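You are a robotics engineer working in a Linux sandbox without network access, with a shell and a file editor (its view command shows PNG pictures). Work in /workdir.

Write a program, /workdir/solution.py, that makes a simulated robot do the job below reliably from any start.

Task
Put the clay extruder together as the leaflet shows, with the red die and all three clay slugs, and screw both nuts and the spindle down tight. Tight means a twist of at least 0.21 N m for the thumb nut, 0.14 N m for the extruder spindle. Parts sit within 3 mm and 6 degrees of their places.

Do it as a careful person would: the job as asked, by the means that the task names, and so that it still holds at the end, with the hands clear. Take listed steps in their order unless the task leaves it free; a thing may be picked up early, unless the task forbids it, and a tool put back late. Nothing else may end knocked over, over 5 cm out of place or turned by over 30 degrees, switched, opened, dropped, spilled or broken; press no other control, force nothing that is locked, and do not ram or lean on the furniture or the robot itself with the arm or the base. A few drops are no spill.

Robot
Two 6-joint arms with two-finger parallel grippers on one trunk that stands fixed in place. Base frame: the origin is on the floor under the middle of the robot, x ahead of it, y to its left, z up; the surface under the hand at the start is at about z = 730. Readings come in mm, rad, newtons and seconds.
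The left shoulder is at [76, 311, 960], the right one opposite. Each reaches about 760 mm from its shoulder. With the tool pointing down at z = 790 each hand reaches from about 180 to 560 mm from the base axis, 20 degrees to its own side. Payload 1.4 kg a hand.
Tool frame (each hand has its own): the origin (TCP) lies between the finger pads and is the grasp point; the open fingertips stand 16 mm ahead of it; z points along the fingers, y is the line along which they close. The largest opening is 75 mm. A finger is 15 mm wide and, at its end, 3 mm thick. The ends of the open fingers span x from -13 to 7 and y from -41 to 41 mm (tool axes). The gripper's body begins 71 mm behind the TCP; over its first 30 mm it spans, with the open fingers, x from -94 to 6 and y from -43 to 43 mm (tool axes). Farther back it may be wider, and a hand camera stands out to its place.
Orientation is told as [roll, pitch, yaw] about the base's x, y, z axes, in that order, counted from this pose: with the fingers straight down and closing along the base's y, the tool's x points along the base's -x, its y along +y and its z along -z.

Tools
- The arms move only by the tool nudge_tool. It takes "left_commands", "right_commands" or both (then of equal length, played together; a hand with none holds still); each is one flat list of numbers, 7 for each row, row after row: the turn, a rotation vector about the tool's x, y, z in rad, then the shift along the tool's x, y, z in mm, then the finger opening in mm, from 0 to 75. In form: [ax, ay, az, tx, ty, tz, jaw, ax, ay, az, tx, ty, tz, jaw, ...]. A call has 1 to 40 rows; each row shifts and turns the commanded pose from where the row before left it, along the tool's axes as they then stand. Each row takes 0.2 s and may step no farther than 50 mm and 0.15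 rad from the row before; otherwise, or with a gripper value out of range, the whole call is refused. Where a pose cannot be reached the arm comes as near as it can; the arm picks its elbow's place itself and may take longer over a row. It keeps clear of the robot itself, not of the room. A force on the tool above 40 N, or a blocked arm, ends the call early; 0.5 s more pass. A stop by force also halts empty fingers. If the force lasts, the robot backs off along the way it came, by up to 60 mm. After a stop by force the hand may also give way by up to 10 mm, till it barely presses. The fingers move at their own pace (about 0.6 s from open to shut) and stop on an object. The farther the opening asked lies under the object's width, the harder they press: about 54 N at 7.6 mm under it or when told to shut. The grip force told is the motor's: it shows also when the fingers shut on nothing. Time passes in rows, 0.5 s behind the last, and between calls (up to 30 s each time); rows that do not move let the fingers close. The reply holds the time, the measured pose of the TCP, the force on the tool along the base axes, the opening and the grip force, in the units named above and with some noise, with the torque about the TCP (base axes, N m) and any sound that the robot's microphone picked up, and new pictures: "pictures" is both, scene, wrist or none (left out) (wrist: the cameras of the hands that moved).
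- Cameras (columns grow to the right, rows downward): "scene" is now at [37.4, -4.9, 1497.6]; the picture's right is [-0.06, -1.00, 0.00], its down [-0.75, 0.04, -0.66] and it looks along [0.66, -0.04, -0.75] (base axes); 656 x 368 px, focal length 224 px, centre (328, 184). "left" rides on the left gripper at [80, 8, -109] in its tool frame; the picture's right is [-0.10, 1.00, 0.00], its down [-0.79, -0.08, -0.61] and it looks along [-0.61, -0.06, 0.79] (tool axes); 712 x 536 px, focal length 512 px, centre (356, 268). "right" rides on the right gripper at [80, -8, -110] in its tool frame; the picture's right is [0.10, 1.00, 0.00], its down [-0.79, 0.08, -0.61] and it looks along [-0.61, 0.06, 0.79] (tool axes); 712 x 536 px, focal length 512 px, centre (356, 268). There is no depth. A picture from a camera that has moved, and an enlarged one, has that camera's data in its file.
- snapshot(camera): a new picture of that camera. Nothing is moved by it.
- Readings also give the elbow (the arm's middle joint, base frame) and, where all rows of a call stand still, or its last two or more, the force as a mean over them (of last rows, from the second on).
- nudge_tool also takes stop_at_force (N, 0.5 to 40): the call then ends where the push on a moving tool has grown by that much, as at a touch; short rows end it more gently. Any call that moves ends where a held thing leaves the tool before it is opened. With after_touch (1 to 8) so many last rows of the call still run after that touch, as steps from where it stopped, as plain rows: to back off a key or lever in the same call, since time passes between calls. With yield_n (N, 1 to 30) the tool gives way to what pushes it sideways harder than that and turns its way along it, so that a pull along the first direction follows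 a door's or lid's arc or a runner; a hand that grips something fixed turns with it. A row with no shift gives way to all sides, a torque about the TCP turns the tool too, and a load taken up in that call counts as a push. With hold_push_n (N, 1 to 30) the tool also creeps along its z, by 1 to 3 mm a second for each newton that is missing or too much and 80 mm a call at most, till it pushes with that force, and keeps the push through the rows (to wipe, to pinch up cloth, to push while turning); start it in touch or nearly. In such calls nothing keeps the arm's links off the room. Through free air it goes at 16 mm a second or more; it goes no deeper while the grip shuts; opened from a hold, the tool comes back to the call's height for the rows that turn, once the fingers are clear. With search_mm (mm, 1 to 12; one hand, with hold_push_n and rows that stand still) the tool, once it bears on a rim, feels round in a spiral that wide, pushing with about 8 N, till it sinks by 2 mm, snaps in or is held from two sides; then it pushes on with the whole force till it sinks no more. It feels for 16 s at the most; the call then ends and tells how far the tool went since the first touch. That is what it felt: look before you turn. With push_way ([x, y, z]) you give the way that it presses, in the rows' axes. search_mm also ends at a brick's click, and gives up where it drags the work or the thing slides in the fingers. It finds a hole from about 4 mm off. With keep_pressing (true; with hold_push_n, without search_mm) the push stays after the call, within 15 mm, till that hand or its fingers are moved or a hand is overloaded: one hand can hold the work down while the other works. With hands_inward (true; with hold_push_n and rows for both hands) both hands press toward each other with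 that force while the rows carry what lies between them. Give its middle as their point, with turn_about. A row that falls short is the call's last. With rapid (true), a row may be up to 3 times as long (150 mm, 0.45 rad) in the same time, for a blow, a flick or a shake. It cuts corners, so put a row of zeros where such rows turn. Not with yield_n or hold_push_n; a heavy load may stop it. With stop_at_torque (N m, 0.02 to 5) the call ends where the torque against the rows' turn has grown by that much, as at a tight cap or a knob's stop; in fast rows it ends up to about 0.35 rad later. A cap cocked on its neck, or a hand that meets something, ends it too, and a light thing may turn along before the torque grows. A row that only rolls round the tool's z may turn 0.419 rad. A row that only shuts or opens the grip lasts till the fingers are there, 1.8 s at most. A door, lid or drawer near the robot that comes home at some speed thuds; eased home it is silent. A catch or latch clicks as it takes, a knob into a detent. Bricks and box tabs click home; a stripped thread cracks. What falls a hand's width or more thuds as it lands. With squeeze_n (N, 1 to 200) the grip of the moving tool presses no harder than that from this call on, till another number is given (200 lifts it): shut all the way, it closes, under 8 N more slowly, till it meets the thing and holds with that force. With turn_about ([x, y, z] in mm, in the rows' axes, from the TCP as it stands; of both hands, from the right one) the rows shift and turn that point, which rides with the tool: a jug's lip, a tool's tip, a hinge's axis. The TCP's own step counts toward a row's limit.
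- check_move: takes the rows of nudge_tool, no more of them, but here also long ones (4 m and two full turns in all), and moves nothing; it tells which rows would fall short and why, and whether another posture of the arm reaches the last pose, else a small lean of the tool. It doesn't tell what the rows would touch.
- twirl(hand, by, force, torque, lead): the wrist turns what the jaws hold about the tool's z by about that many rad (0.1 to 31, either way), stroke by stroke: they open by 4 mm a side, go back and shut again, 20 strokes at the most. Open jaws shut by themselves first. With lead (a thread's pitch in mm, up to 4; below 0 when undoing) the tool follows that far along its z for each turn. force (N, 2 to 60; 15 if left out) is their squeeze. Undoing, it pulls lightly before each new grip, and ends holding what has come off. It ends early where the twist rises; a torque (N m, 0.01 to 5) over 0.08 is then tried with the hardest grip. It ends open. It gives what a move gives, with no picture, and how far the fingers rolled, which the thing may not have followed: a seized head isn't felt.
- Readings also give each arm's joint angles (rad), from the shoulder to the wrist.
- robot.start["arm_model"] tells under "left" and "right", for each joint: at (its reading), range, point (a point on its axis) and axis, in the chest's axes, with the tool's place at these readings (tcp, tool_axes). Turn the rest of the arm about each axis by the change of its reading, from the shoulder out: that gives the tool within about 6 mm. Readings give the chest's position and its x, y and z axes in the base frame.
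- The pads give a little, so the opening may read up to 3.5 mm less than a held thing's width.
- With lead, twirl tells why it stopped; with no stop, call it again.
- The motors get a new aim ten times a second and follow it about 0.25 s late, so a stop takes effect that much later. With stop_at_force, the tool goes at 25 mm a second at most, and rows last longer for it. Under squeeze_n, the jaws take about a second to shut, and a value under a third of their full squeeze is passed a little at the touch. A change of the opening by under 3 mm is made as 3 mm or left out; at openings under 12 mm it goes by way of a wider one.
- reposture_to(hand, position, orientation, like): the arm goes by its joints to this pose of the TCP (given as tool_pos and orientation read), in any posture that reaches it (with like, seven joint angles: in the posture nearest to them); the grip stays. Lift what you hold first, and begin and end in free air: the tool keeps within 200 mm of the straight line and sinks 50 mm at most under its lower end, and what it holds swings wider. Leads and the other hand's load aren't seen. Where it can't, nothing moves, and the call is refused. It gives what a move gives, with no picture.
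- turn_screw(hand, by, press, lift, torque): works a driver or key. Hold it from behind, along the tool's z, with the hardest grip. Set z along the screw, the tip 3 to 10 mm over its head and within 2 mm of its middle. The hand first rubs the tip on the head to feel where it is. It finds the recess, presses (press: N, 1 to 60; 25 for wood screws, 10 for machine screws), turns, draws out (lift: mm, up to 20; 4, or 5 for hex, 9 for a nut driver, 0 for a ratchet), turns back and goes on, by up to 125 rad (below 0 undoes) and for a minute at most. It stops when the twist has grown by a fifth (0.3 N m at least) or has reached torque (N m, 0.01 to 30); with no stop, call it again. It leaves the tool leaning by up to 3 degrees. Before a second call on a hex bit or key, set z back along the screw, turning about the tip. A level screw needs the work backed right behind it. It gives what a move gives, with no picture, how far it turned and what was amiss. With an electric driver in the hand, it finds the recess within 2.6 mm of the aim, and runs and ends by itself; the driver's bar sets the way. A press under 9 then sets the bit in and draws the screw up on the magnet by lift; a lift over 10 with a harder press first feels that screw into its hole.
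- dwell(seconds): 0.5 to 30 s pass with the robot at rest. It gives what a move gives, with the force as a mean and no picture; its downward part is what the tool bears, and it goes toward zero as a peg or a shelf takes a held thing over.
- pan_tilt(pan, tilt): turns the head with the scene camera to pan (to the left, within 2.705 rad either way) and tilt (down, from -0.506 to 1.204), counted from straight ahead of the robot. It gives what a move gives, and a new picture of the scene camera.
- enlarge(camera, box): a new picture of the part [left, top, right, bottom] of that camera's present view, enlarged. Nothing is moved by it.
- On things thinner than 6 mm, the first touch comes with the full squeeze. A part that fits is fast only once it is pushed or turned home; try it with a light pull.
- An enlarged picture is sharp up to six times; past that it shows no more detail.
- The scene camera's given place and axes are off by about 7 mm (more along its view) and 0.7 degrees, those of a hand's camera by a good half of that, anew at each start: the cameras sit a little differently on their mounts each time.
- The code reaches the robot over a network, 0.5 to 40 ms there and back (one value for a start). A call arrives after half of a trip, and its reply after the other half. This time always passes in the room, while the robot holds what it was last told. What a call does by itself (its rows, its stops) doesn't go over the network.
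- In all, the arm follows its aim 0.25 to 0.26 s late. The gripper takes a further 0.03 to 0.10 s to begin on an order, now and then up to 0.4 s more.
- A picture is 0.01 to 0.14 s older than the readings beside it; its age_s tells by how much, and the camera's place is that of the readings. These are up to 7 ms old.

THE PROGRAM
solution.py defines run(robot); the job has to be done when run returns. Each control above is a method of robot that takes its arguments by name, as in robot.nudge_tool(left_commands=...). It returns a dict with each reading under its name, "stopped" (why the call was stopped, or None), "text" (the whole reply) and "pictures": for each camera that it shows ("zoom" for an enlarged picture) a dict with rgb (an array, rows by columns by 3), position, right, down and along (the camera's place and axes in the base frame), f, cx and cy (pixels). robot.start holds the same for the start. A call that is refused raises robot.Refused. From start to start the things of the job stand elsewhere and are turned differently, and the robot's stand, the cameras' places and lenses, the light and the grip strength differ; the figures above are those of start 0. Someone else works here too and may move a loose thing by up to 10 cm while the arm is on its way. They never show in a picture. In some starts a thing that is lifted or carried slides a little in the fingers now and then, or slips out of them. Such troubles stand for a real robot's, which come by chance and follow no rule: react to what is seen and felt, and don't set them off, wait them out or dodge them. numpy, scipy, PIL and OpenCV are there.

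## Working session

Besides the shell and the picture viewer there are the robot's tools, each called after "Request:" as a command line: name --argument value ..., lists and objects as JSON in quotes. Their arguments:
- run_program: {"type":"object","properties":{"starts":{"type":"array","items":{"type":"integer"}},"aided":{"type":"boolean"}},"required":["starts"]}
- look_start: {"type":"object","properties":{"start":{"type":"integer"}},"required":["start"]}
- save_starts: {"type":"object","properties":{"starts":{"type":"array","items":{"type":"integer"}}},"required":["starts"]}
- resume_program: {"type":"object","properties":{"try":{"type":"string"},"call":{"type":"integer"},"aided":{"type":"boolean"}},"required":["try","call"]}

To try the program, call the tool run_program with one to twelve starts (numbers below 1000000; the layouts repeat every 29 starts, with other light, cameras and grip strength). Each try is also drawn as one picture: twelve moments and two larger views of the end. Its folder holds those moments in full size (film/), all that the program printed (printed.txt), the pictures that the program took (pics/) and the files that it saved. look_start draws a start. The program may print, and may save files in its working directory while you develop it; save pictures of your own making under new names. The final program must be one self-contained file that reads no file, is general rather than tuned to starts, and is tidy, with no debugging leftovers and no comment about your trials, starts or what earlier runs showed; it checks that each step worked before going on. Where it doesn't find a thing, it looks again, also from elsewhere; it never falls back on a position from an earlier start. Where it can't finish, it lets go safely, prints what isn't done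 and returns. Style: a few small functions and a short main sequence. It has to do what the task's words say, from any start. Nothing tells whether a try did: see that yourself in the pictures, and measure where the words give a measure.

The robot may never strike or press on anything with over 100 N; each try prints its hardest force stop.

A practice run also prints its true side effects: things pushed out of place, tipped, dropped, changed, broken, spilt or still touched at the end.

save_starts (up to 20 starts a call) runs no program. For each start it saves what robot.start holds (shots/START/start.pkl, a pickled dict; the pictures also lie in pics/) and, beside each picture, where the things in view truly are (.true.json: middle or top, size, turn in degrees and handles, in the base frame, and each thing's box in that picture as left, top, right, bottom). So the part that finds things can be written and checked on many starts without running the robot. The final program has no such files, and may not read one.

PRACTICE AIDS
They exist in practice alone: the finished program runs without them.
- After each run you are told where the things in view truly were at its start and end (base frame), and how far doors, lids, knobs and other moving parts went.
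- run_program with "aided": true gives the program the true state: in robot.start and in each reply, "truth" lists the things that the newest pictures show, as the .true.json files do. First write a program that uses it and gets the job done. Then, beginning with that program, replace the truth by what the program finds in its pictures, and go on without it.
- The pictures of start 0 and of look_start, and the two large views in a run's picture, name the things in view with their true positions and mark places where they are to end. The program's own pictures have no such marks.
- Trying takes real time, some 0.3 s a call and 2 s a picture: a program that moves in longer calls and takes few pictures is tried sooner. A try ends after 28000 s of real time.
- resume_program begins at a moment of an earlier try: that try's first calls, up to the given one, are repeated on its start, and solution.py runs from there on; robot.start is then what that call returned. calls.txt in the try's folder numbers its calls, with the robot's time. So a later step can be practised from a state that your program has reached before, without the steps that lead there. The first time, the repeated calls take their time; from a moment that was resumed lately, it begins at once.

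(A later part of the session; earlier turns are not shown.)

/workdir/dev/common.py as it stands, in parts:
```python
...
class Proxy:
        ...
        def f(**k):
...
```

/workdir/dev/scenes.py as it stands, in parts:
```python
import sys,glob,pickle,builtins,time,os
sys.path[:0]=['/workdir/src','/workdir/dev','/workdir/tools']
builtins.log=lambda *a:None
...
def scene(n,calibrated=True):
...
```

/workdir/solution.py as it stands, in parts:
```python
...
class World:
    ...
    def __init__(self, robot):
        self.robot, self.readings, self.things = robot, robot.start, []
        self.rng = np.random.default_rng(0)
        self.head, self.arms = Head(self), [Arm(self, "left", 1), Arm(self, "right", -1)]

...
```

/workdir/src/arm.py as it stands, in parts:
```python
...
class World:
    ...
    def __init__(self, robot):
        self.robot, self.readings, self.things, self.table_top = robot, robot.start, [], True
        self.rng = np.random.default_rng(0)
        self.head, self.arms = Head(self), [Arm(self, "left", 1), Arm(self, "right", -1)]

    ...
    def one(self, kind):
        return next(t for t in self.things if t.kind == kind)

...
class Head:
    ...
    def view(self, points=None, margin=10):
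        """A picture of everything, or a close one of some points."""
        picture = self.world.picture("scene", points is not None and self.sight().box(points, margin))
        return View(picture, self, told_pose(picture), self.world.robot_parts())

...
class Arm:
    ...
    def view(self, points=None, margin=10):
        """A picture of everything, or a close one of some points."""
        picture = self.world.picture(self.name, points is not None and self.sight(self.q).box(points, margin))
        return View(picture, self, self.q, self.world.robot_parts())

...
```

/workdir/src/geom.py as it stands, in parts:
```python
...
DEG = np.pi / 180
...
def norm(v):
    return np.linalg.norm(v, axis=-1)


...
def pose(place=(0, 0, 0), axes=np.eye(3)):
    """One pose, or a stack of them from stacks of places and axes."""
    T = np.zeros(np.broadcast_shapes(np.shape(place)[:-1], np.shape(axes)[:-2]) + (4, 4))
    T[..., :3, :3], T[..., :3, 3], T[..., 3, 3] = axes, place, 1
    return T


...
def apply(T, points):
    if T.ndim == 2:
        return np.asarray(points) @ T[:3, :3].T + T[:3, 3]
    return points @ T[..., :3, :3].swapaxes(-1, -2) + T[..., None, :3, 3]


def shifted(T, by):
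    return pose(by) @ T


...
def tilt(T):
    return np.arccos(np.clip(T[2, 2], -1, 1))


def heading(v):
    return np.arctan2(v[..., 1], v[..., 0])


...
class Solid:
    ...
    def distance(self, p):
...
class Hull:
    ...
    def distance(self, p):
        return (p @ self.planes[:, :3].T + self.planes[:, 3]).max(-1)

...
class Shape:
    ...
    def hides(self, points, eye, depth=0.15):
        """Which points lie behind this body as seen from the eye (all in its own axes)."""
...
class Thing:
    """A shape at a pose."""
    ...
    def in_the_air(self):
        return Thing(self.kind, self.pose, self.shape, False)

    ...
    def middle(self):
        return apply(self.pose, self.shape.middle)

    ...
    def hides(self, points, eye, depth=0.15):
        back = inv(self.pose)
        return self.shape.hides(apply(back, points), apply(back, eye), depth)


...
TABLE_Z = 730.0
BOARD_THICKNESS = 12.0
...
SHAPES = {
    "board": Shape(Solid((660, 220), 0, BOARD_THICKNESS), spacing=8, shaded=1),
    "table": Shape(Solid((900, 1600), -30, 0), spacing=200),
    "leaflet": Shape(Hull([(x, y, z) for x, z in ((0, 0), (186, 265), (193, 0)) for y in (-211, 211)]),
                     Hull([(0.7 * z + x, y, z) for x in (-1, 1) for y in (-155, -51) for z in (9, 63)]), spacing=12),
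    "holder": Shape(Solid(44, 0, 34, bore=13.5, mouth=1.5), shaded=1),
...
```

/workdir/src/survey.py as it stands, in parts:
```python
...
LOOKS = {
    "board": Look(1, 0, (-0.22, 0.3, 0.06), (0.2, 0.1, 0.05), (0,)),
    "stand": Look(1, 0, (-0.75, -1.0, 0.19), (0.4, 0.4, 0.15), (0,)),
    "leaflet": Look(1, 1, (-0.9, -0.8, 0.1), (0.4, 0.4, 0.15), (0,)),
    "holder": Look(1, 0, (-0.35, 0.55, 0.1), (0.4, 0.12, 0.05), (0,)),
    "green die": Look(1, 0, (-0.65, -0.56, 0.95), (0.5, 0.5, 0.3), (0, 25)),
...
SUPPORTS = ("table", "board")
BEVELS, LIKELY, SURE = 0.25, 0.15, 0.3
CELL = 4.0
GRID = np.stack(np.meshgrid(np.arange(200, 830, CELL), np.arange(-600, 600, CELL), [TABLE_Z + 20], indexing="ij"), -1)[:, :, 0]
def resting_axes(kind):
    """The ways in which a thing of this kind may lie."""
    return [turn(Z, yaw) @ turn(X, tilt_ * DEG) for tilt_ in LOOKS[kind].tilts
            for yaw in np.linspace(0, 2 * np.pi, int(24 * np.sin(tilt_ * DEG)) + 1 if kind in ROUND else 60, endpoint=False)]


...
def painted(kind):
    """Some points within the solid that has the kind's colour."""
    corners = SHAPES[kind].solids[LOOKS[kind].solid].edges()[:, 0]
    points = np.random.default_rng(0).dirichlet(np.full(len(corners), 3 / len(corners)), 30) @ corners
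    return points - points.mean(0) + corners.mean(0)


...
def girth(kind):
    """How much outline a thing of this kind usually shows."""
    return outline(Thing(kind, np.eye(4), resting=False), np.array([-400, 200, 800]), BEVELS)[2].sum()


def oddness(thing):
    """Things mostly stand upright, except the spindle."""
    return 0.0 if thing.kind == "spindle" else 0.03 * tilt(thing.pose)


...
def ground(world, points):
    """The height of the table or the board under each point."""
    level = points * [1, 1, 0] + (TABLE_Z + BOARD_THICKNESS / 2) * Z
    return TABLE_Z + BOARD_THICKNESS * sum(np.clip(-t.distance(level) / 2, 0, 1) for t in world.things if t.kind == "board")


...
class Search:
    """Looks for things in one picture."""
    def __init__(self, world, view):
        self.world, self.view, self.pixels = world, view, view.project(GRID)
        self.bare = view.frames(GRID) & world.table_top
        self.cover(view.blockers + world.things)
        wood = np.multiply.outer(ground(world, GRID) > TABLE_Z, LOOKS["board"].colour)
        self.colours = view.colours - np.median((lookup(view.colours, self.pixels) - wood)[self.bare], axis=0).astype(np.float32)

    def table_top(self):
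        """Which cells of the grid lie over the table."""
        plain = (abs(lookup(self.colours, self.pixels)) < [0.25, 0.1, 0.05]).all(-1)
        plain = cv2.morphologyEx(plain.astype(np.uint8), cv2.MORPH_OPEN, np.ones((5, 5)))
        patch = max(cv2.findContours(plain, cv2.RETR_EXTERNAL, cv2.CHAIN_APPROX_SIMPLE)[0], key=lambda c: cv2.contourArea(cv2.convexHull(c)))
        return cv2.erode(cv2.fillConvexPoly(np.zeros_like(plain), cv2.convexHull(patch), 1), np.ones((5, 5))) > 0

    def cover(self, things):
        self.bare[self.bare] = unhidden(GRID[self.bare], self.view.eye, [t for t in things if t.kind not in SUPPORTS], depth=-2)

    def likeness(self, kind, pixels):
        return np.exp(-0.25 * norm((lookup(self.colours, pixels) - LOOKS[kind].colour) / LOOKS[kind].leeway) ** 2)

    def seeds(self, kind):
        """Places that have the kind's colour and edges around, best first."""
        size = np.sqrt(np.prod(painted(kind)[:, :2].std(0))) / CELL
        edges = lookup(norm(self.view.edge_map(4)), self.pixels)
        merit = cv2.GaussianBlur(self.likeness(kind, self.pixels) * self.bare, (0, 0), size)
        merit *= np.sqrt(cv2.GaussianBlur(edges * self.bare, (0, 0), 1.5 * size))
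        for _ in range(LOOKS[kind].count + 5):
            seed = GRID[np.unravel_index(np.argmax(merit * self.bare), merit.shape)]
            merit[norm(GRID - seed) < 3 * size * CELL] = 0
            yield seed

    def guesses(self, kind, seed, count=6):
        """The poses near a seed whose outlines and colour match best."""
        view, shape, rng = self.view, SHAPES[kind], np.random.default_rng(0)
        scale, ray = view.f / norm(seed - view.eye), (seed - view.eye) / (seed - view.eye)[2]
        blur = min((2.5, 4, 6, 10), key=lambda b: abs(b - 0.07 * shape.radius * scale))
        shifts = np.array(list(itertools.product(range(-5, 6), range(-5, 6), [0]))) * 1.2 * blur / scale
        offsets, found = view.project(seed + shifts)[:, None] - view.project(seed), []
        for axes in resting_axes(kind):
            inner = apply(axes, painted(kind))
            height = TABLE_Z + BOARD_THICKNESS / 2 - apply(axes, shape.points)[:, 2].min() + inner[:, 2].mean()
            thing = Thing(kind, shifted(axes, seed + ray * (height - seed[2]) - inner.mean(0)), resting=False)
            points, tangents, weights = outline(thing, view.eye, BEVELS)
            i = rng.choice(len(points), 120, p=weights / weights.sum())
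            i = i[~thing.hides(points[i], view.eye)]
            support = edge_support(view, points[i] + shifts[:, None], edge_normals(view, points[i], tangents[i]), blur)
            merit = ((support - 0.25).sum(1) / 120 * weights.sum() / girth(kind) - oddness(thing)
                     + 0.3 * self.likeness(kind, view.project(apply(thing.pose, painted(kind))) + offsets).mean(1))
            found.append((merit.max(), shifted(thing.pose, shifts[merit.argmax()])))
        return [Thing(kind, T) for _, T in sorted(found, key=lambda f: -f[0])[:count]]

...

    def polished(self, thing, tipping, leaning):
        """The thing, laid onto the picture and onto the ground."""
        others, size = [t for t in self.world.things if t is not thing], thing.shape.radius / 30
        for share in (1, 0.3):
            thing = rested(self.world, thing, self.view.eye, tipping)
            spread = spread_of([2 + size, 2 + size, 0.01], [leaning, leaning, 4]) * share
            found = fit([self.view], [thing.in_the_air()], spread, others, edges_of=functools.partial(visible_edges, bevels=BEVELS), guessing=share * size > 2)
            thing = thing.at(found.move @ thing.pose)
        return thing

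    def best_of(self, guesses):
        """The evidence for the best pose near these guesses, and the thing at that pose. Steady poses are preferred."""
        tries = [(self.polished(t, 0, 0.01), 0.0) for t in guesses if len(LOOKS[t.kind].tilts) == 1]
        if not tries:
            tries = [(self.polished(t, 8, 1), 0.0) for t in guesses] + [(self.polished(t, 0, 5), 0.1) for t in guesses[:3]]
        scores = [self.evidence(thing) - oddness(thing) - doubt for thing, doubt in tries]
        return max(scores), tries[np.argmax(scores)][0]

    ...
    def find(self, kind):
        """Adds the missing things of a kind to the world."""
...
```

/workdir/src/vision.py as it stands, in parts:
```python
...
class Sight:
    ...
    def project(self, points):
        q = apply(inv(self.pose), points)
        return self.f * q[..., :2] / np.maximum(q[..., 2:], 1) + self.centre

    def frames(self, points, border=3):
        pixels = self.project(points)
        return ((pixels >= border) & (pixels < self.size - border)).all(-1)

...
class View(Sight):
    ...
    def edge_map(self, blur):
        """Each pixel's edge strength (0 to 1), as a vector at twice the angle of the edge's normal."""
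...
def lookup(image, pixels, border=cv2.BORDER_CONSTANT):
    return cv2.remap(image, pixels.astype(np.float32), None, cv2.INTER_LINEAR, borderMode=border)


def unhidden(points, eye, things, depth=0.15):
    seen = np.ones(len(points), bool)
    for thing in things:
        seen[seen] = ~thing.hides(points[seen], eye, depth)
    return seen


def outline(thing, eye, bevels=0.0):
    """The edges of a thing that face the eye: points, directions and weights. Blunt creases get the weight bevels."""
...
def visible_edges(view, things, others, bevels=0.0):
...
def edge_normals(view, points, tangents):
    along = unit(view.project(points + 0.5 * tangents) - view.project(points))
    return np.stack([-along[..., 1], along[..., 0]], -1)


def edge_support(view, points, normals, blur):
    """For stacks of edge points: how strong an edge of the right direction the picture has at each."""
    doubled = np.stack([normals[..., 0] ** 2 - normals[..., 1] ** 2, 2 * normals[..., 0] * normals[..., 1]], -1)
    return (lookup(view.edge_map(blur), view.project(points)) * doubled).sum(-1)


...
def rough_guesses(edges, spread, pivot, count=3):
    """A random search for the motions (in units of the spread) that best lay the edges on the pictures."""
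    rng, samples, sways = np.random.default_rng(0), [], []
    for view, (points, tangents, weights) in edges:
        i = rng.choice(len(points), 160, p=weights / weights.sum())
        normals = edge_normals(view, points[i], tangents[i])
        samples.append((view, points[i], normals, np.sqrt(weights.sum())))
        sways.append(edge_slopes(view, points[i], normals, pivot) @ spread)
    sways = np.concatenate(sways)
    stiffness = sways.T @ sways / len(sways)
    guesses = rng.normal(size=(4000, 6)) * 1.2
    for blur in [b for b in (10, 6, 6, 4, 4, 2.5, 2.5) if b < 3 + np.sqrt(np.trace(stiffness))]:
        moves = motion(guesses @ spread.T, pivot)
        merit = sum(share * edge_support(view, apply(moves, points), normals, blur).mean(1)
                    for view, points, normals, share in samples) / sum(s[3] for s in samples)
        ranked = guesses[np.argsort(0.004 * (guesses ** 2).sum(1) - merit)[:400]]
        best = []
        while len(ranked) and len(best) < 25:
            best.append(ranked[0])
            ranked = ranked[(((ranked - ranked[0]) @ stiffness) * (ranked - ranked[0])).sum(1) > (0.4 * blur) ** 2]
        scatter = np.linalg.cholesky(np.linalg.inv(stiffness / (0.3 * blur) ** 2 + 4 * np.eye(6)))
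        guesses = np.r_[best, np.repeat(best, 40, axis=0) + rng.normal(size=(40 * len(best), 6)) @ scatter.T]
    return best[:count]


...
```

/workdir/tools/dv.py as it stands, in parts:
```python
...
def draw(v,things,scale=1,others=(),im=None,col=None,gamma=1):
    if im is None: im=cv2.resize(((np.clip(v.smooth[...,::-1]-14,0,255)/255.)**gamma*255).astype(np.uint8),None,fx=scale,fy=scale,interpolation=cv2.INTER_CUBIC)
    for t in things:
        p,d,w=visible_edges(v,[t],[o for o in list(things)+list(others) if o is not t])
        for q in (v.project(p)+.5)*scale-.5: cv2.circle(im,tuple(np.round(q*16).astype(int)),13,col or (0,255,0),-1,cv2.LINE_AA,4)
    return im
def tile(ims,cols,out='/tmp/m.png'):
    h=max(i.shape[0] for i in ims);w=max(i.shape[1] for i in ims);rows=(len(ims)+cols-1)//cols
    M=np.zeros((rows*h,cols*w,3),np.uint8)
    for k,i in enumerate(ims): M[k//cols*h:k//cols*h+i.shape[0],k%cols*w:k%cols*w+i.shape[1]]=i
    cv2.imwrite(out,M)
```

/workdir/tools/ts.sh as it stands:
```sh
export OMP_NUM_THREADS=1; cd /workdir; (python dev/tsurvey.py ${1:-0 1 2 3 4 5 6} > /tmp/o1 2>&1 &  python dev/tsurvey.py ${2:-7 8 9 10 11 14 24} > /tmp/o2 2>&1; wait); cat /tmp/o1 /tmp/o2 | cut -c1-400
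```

```bash
cd /workdir && cat > /tmp/a.py <<'E'
import sys;sys.path.insert(0,'/workdir/dev')
from scenes import *
import survey
ims=[]
g=lambda a:cv2.cvtColor((np.clip(a,0,1)[::-1,::-1]*255).astype(np.uint8),8)
for n in (1,7,24,8):
    w,v=scene(n);w.things=[Thing('table',pose((600,0,730)))];s=Search(w,v)
    c=lookup(s.colours,s.pixels);ims+=[g(c[...,0]+.5),g(c[...,1]*2+.5),g((abs(c)<[.25,.1,.05]).all(-1)*1.),g(s.table_top()*1.)]
tile(ims,4)
w,v=scene(0);w.things=[Thing('table',pose((600,0,730)))];w.table_top=Search(w,v).table_top();s=Search(w,v)
survey.log=lambda k,seed,sc,t:print(k,seed,round(sc,2),t.middle,tilt(t.pose)/DEG)
for k in ['board','stand','leaflet','yoke']: s.find(k)
E
OMP_NUM_THREADS=1 python /tmp/a.py
```

```text
board [ 472. -116.  750.] 0.38 [470.4   64.96 736.01] 0.00453225714095715
stand [ 640. -496.  750.] -0.09 [ 645.28 -496.67  822.  ] 0.00030474935750230705
stand [476.  68. 750.] 0.34 [470.13  64.98 834.  ] 0.0011255764620487988
leaflet [ 676. -468.  750.] -0.05 [ 716.93 -428.66  862.5 ] 1.2194326777763662e-05
leaflet [ 708. -128.  750.] 0.31 [780.22 -38.13 862.5 ] 0.00037333247940576615
yoke [ 616. -468.  750.] 0.1 [ 648.86 -469.9   740.01] 0.13535788587715525
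yoke [ 628. -536.  750.] 0.0 [ 622.88 -571.88  744.98] 90.46845166528783
yoke [ 660. -448.  750.] 0.1 [ 648.71 -470.05  740.02] 0.09244259365098181
yoke [ 688. -600.  750.] 0.02 [ 725.15 -623.25  740.06] 0.20875285728514845
yoke [ 624. -500.  750.] 0.1 [ 648.47 -469.77  740.  ] 0.13974852132832385
yoke [ 660. -488.  750.] 0.11 [ 636.77 -471.    744.97] 90.79761495949508
```

View /tmp/m.png

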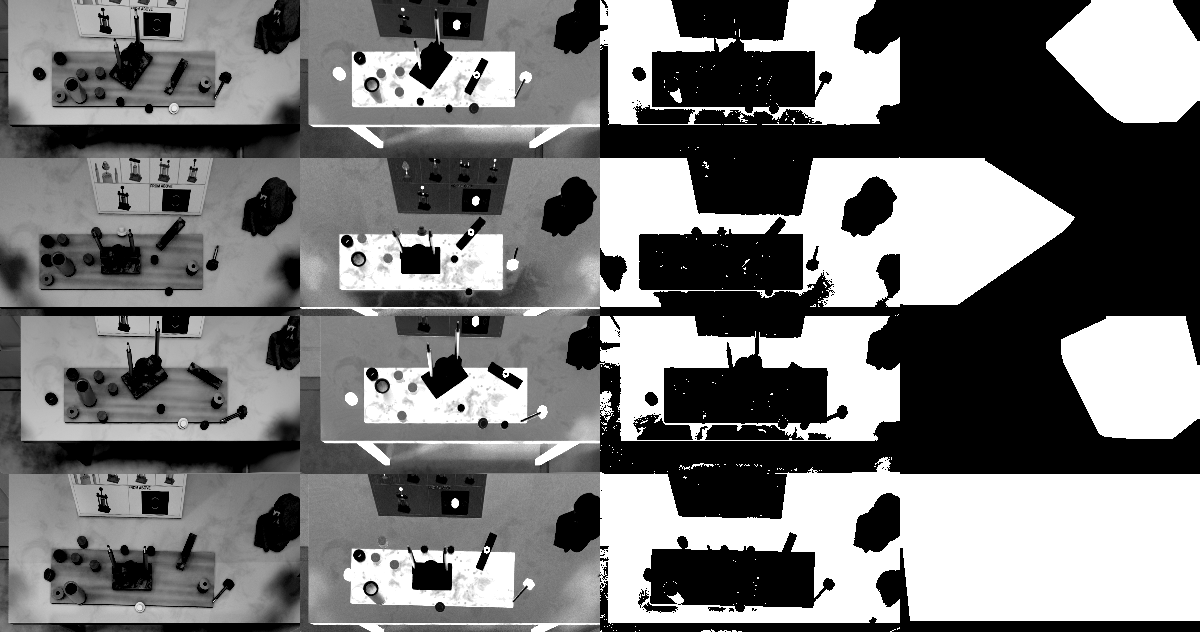

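```bash
cd /workdir && python - <<'E'
s=open('src/survey.py').read()
a=s.index('        self.bare = view.frames(GRID)');b=s.index('    def cover(')
s=s[:a]+'''        self.bare = view.frames(GRID)
        self.cover(view.blockers + world.things)
        self.away = np.maximum(sum(t.distance(GRID) for t in world.things if t.kind == "board"), np.zeros(self.bare.shape))
        table = lookup(view.colours, self.pixels) - np.multiply.outer(ground(world, GRID) > TABLE_Z, LOOKS["board"].colour)
        self.colours = view.colours - np.median(table[self.bare & (self.away < 80)], axis=0).astype(np.float32)

'''+s[b:]
a=s.index('        merit = cv2.GaussianBlur(self.likeness(kind');b=s.index('        for _ in range(LOOKS[kind].count + 5)')
s=s[:a]+'''        like = self.likeness(kind, self.pixels) * self.bare
        merit = cv2.GaussianBlur(like, (0, 0), size) - cv2.GaussianBlur(like, (0, 0), 3 * size)
        merit *= np.sqrt(cv2.GaussianBlur(edges * self.bare, (0, 0), 1.5 * size)) / (1 + (self.away / 100) ** 2)
'''+s[b:]
s=s.replace("0.25, 0.15, 0.3","0.25, 0.16, 0.25").replace("np.clip(-t.distance(level) / 2, 0, 1)","np.clip(0.3 - t.distance(level) / 1.5, 0, 1)")
open('src/survey.py','w').write(s)
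s=open('src/arm.py').read()
s=s.replace("self.robot, self.readings, self.things, self.table_top = robot, robot.start, [], True","self.robot, self.readings, self.things = robot, robot.start, []")
open('src/arm.py','w').write(s)
s=open('dev/tsurvey.py').read()
s=s.replace("w.table_top=Search(w,v).table_top();","Search(w,v).find('board');")
open('dev/tsurvey.py','w').write(s)
E
tools/ts.sh
```

```text
0 28s NO barrel; NO holder | rejected spindle:0.10
1 22s nut d4 tilt 49-33; NO holder | rejected 
2 29s NO barrel; nut d12 tilt 49-29; NO holder | rejected spindle:0.13
3 23s NO barrel; NO holder | rejected 
4 24s NO barrel; nut d4 tilt 21-21; NO holder | rejected 
5 32s nut d178 tilt 50-50; NO holder | rejected nut:0.13 nut:0.24 nut:0.12 nut:0.29
6 28s NO barrel; NO holder | rejected leaflet:0.25
{'board': (0.26, 0.41), 'stand': (0.34, 0.37), 'leaflet': (0.25, 0.25), 'green die': (0.46, 0.69), 'yellow die': (0.68, 0.7), 'spindle': (0.37, 0.43), 'die': (0.67, 0.68), 'yoke': (0.48, 0.57), 'piston': (0.38, 0.47), 'slug': (0.45, 0.58), 'nut': (0.46, 0.49), 'barrel': (0.37, 0.37)}
7 22s NO piston; nut d3 tilt 47-28; NO holder | rejected spindle:0.11 piston:0.14 piston:0.11
8 27s NO holder | rejected 
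9 33s NO barrel; NO piston; NO leaflet | rejected 
10 26s nut d4 tilt 20-20; NO holder | rejected 
11 27s nut d4 tilt 21-20 | rejected 
14 26s barrel d5 tilt 0+0; nut d9 tilt 50-15; nut d6 tilt 90-90; NO holder | rejected 
24 26s NO holder | rejected 
{'board': (0.34, 0.39), 'stand': (0.36, 0.39), 'leaflet': (0.25, 0.27), 'green die': (0.68, 0.69), 'yellow die': (0.67, 0.7), 'spindle': (0.26, 0.36), 'die': (0.43, 0.68), 'yoke': (0.49, 0.57), 'barrel': (0.18, 0.38), 'slug': (0.46, 0.58), 'nut': (0.26, 0.48), 'piston': (0.37, 0.49)}
```

```bash
cd /workdir && python - <<'E'
s=open('src/survey.py').read()
s=s.replace("cv2.GaussianBlur(like, (0, 0), size) - cv2.GaussianBlur(like, (0, 0), 3 * size)","cv2.GaussianBlur(like, (0, 0), size) - 0.4 * cv2.GaussianBlur(like, (0, 0), 3 * size)")
s=s.replace("merit *= np.sqrt(cv2.GaussianBlur(edges * self.bare, (0, 0), 1.5 * size))","merit *= cv2.GaussianBlur(edges * self.bare, (0, 0), 1.5 * size)")
open('src/survey.py','w').write(s)
E
cat > /tmp/a.py <<'E'
import sys;sys.path.insert(0,'/workdir/dev')
from scenes import *
import survey
ims=[]
for n,kinds in ((7,['piston','holder']),(9,['piston','barrel']),(5,['nut','holder']),(0,['barrel','holder'])):
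    w,v=scene(n);w.things=[Thing('table',pose((600,0,730)))];Search(w,v).find('board');s=Search(w,v)
    for k in ['stand','leaflet','green die','yellow die','spindle','die','yoke']: s.find(k)
    for k in kinds:
        T=[t for t in w.true if t.kind==k][-1];p=v.project(T.middle).astype(int)
        print(n,k,T.middle,[(round(norm((x-T.middle)[:2]))) for x in s.seeds(k)],end=' ')
        sc,t=s.best_of(s.guesses(k,np.r_[T.middle[:2],750]));print(round(sc,2),t.middle-T.middle,tilt(t.pose)/DEG,getattr(T,'tilt',0))
        c=lambda im:cv2.resize(im[p[1]-75:p[1]+75,p[0]-75:p[0]+75],None,fx=2,fy=2)
        px=np.stack(np.meshgrid(np.arange(v.size[0]),np.arange(v.size[1])),-1)
        ims+=[c(draw(v,[t])),c(cv2.cvtColor((s.likeness(k,px)*255).astype(np.uint8),8))]
tile(ims,4)
E
OMP_NUM_THREADS=1 python /tmp/a.py
```

```text
7 piston [539. 111. 750.] [11, 9, 214, 74, 256, 196] 0.12 [-0.19 -0.74 -0.59] 31.149258408258202 36
7 holder [ 383. -172.  759.] [5, 26, 124, 460, 250, 15] 0.42 [2.14 1.86 0.  ] 4.8379669580697676e-05 0
9 piston [635. -40. 749.] [14, 213, 152, 10, 193, 139] 0.08 [ 1.79 -1.35 -0.98] 23.879096109166056 30
9 barrel [495. 224. 784.] [139, 82, 33, 78, 53, 147] 0.24 [0.4  0.12 0.01] 179.91824662347014 0
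5 nut [591. -45. 744.] [178, 171, 185, 9, 302, 163, 282] 0.13 [-8.52  0.97  6.54] 30.35194699835673 50
5 holder [ 433. -272.  759.] [34, 25, 3, 76, 27, 133] 0.53 [2.18 1.76 0.  ] 6.638604814566458e-05 0
0 barrel [414. 272. 784.] [161, 38, 97, 68, 65, 30] 0.39 [0.16 0.16 0.05] 0.1989031723940283 0
0 holder [ 433. -222.  759.] [2, 29, 22, 75, 166, 462] 0.47 [2.22 1.87 0.  ] 6.657792365915808e-05 0
```

View /tmp/m.png

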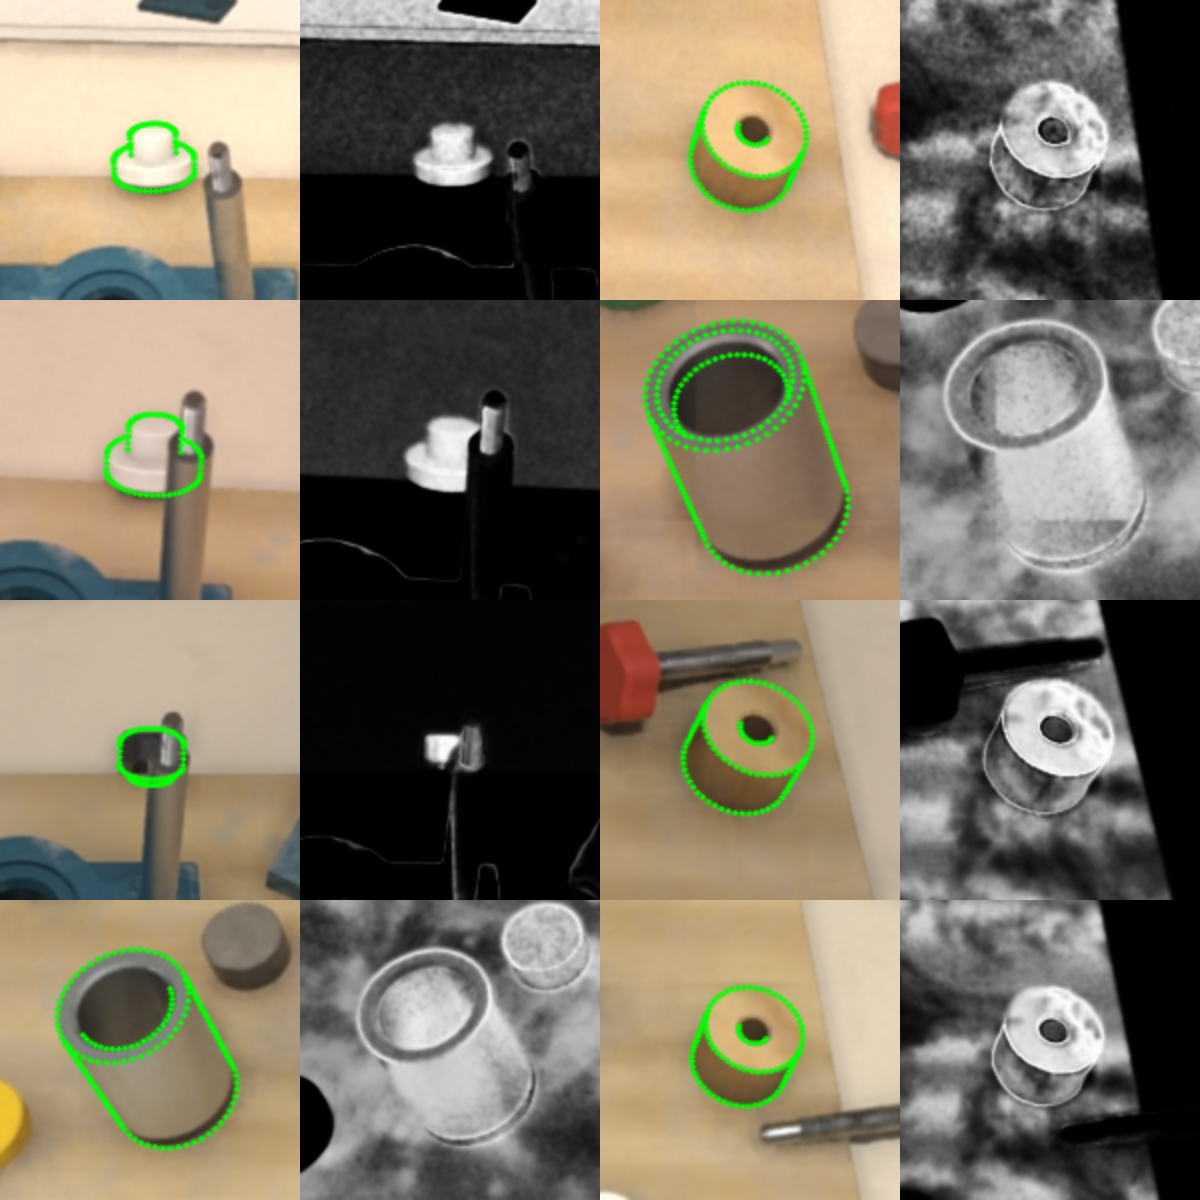

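```bash
cd /workdir && python - <<'E'
s=open('src/survey.py').read()
a=s.index('    def guesses(');b=s.index('    def polished(')
s=s[:a]+'''    def guesses(self, kind, seed, count=5):
        """The poses near a seed whose outlines and colour match best, and the best upright one."""
        view, shape, rng = self.view, SHAPES[kind], np.random.default_rng(0)
        scale, ray = view.f / norm(seed - view.eye), (seed - view.eye) / (seed - view.eye)[2]
        blur = min((2.5, 4, 6, 10), key=lambda b: abs(b - 0.07 * shape.radius * scale))
        steps = np.arange(-10, 11) * 1.2 * blur / scale
        shifts = np.array([s for s in itertools.product(steps, steps, [0]) if np.hypot(*s[:2]) < 0.7 * shape.radius])
        offsets, found = view.project(seed + shifts)[:, None] - view.project(seed), []
        for axes in resting_axes(kind):
            inner = apply(axes, painted(kind))
            height = TABLE_Z + BOARD_THICKNESS / 2 - apply(axes, shape.points)[:, 2].min() + inner[:, 2].mean()
            thing = Thing(kind, shifted(axes, seed + ray * (height - seed[2]) - inner.mean(0)), resting=False)
            points, tangents, weights = outline(thing, view.eye, BEVELS)
            i = rng.choice(len(points), 120, p=weights / weights.sum())
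            i = i[~thing.hides(points[i], view.eye)]
            support = edge_support(view, view.project(points[i]) + offsets, edge_normals(view, points[i], tangents[i]), blur)
            merit = ((support - 0.25).sum(1) / 120 * weights.sum() / girth(kind) - oddness(thing)
                     + 0.3 * self.likeness(kind, view.project(apply(thing.pose, painted(kind))) + offsets).mean(1))
            found.append((merit.max(), shifted(thing.pose, shifts[merit.argmax()])))
        things = [Thing(kind, T) for _, T in sorted(found, key=lambda f: -f[0])]
        return things[:count] + [t for t in things if tilt(t.pose) < DEG and t not in things[:count]][:1]

    def evidence(self, thing):
        """How much the edges and the colour in the picture speak for a thing."""
        view, others, inner = self.view, [t for t in self.world.things if t is not thing], apply(thing.pose, painted(thing.kind))
        points, tangents, weights = visible_edges(view, [thing.in_the_air()], others, BEVELS)
        if not len(points):
            return 0.0
        pixels, normals = view.project(points)[None], edge_normals(view, points, tangents)
        contrast = abs(self.likeness(thing.kind, pixels + 2 * normals) - self.likeness(thing.kind, pixels - 2 * normals))
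        support = np.maximum(edge_support(view, pixels, normals, 1.5), contrast)[0]
        seen = view.frames(inner) & unhidden(inner, view.eye, [t for t in others if t.kind not in SUPPORTS] + view.blockers)
        colour = self.likeness(thing.kind, view.project(inner)[None])[0] @ seen / (seen.sum() + 3)
        return (support - 0.3) @ weights / girth(thing.kind) * min(colour / 0.6, 1)

'''+s[b:]
open('src/survey.py','w').write(s)
s=open('src/vision.py').read()
s=s.replace("def edge_support(view, points, normals, blur):","def edge_support(view, pixels, normals, blur):").replace("lookup(view.edge_map(blur), view.project(points)) * doubled","lookup(view.edge_map(blur), pixels) * doubled").replace("edge_support(view, apply(moves, points), normals, blur)","edge_support(view, view.project(apply(moves, points)), normals, blur)")
open('src/vision.py','w').write(s)
E
tools/ts.sh
```

```text
0 20s  | rejected spindle:0.11
1 26s nut d4 tilt 49-33 | rejected leaflet:0.22
2 27s nut d9 tilt 49-19 | rejected spindle:0.10
3 31s NO barrel | rejected leaflet:0.24
4 31s NO barrel | rejected leaflet:0.22 leaflet:0.22 leaflet:0.22
5 25s  | rejected holder:0.11 holder:0.11
6 27s  | rejected leaflet:0.22
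{'board': (0.26, 0.39), 'stand': (0.32, 0.35), 'leaflet': (0.22, 0.23), 'holder': (0.42, 0.44), 'green die': (0.45, 0.64), 'yellow die': (0.64, 0.65), 'spindle': (0.34, 0.43), 'die': (0.62, 0.63), 'yoke': (0.45, 0.53), 'barrel': (0.33, 0.34), 'piston': (0.37, 0.44), 'slug': (0.44, 0.55), 'nut': (0.17, 0.46)}
7 34s nut d3 tilt 47-28 | rejected leaflet:0.23 leaflet:0.23 spindle:0.11 spindle:0.12 barrel:0.21 barrel:0.14 piston:0.17 piston:0.15 piston:0.17
8 28s  | rejected leaflet:0.24 slug:0.17
9 31s slug d0 tilt 0+7; NO piston; NO leaflet | rejected 
10 27s nut d4 tilt 20-20 | rejected leaflet:0.24 leaflet:0.24
11 27s nut d4 tilt 21-20 | rejected 
14 19s nut d9 tilt 50-16; nut d6 tilt 90-90 | rejected nut:0.24
24 27s piston d1 tilt 34-6 | rejected leaflet:0.24
{'board': (0.35, 0.38), 'stand': (0.34, 0.37), 'leaflet': (0.23, 0.24), 'holder': (0.36, 0.42), 'green die': (0.63, 0.64), 'yellow die': (0.62, 0.65), 'spindle': (0.26, 0.39), 'die': (0.45, 0.63), 'yoke': (0.46, 0.53), 'barrel': (0.34, 0.35), 'piston': (0.18, 0.46), 'slug': (0.44, 0.54), 'nut': (0.25, 0.45)}
```

```bash
cd /workdir && python - <<'E'
s=open('src/survey.py').read()
s=s.replace('like = self.likeness(kind, self.pixels) * self.bare','like = self.likeness(kind, self.pixels) * (1 - self.likeness("board", self.pixels)) * self.bare')
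s=s.replace("scale, ray = view.f / norm(seed - view.eye), (seed - view.eye) / (seed - view.eye)[2]","scale, ray = view.f / norm(seed - view.eye), (seed - view.eye) / (seed - view.eye)[2]")
open('src/survey.py','w').write(s)
E
cat > /tmp/a.py <<'E'
import sys;sys.path.insert(0,'/workdir/dev')
from scenes import *
import survey
ims=[]
for n,i in ((14,0),(14,1),(1,0),(2,1),(7,1),(4,1)):
    w,v=scene(n);w.things=[Thing('table',pose((600,0,730)))]+[t for t in w.true if t.kind in('board','stand')];s=Search(w,v)
    T=[t for t in w.true if t.kind=='nut'][i];p=v.project(T.middle).astype(int);G=s.guesses('nut',np.r_[T.middle[:2],750]);print(n,T.tilt,T.middle)
    for name,L in (('guess',G),('tip',[s.polished(g,8,1) for g in G]),('free',[s.polished(g,0,5) for g in G])):
        print('  ',name,' '.join(f'{tilt(t.pose)/DEG:.0f}/{heading(t.pose[:3,2])/DEG:.0f}:{s.evidence(t):.2f}' for t in L))
    c=lambda im:im[p[1]*5-150:p[1]*5+150,p[0]*5-150:p[0]*5+150].copy()
    ims+=[c(draw(v,[],5,gamma=.6))]
tile(ims,6)
E
OMP_NUM_THREADS=1 python /tmp/a.py
```

```text
14 50 [ 541. -150.  744.]
   guess 30/-0:0.26 15/13:0.22 115/172:0.28 15/-39:0.19 0/0:0.15
   tip 28/-0:0.24 33/-1:0.30 150/-180:0.18 30/1:0.28 57/1:0.23
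   free 33/-2:0.29 16/13:0.21 114/171:0.29 16/-28:0.20 3/77:0.16
14 90 [294. -83. 745.]
   guess 68/176:0.34 30/-0:0.33 30/-120:0.27 48/50:0.26 30/-150:0.27 0/0:0.25
   tip 16/179:0.21 0/-95:0.25 0/26:0.18 0/-136:0.25 0/126:0.22 0/-38:0.25
   free 68/177:0.34 32/2:0.33 31/-122:0.26 47/55:0.27 26/-147:0.28 1/-57:0.25
1 49 [399.   2. 744.]
   guess 145/-13:0.44 15/-141:0.44 145/-39:0.46 0/0:0.44 30/-0:0.44
   tip 150/0:0.41 7/-3:0.42 151/-0:0.41 7/-8:0.42 8/34:0.42
   free 148/-16:0.44 12/-150:0.45 145/-40:0.43 2/-44:0.43 27/1:0.42
2 49 [641. -25. 744.]
   guess 30/-0:0.34 15/13:0.23 15/-39:0.18 0/0:0.17 115/-172:0.24
   tip 26/0:0.30 23/-1:0.28 27/1:0.31 27/-0:0.31 151/-179:0.21
   free 35/-0:0.35 14/8:0.25 13/-32:0.20 2/17:0.18 117/-174:0.27
7 47 [299. -77. 744.]
   guess 145/-39:0.50 145/-13:0.48 15/167:0.47 15/-141:0.42 48/70:0.44 0/0:0.43
   tip 150/-2:0.43 151/-2:0.44 19/-178:0.46 19/-178:0.45 22/1:0.36 23/3:0.36
   free 145/-32:0.49 142/-10:0.45 17/180:0.46 15/-139:0.42 47/70:0.45 1/-54:0.39
4 21 [348. -73. 742.]
   guess 145/-13:0.49 15/-141:0.40 15/167:0.47 0/0:0.42 15/64:0.40
   tip 152/0:0.48 19/-178:0.40 20/177:0.47 0/24:0.45 0/-26:0.44
   free 143/-14:0.49 18/-141:0.39 18/168:0.46 4/-161:0.45 15/64:0.42
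```

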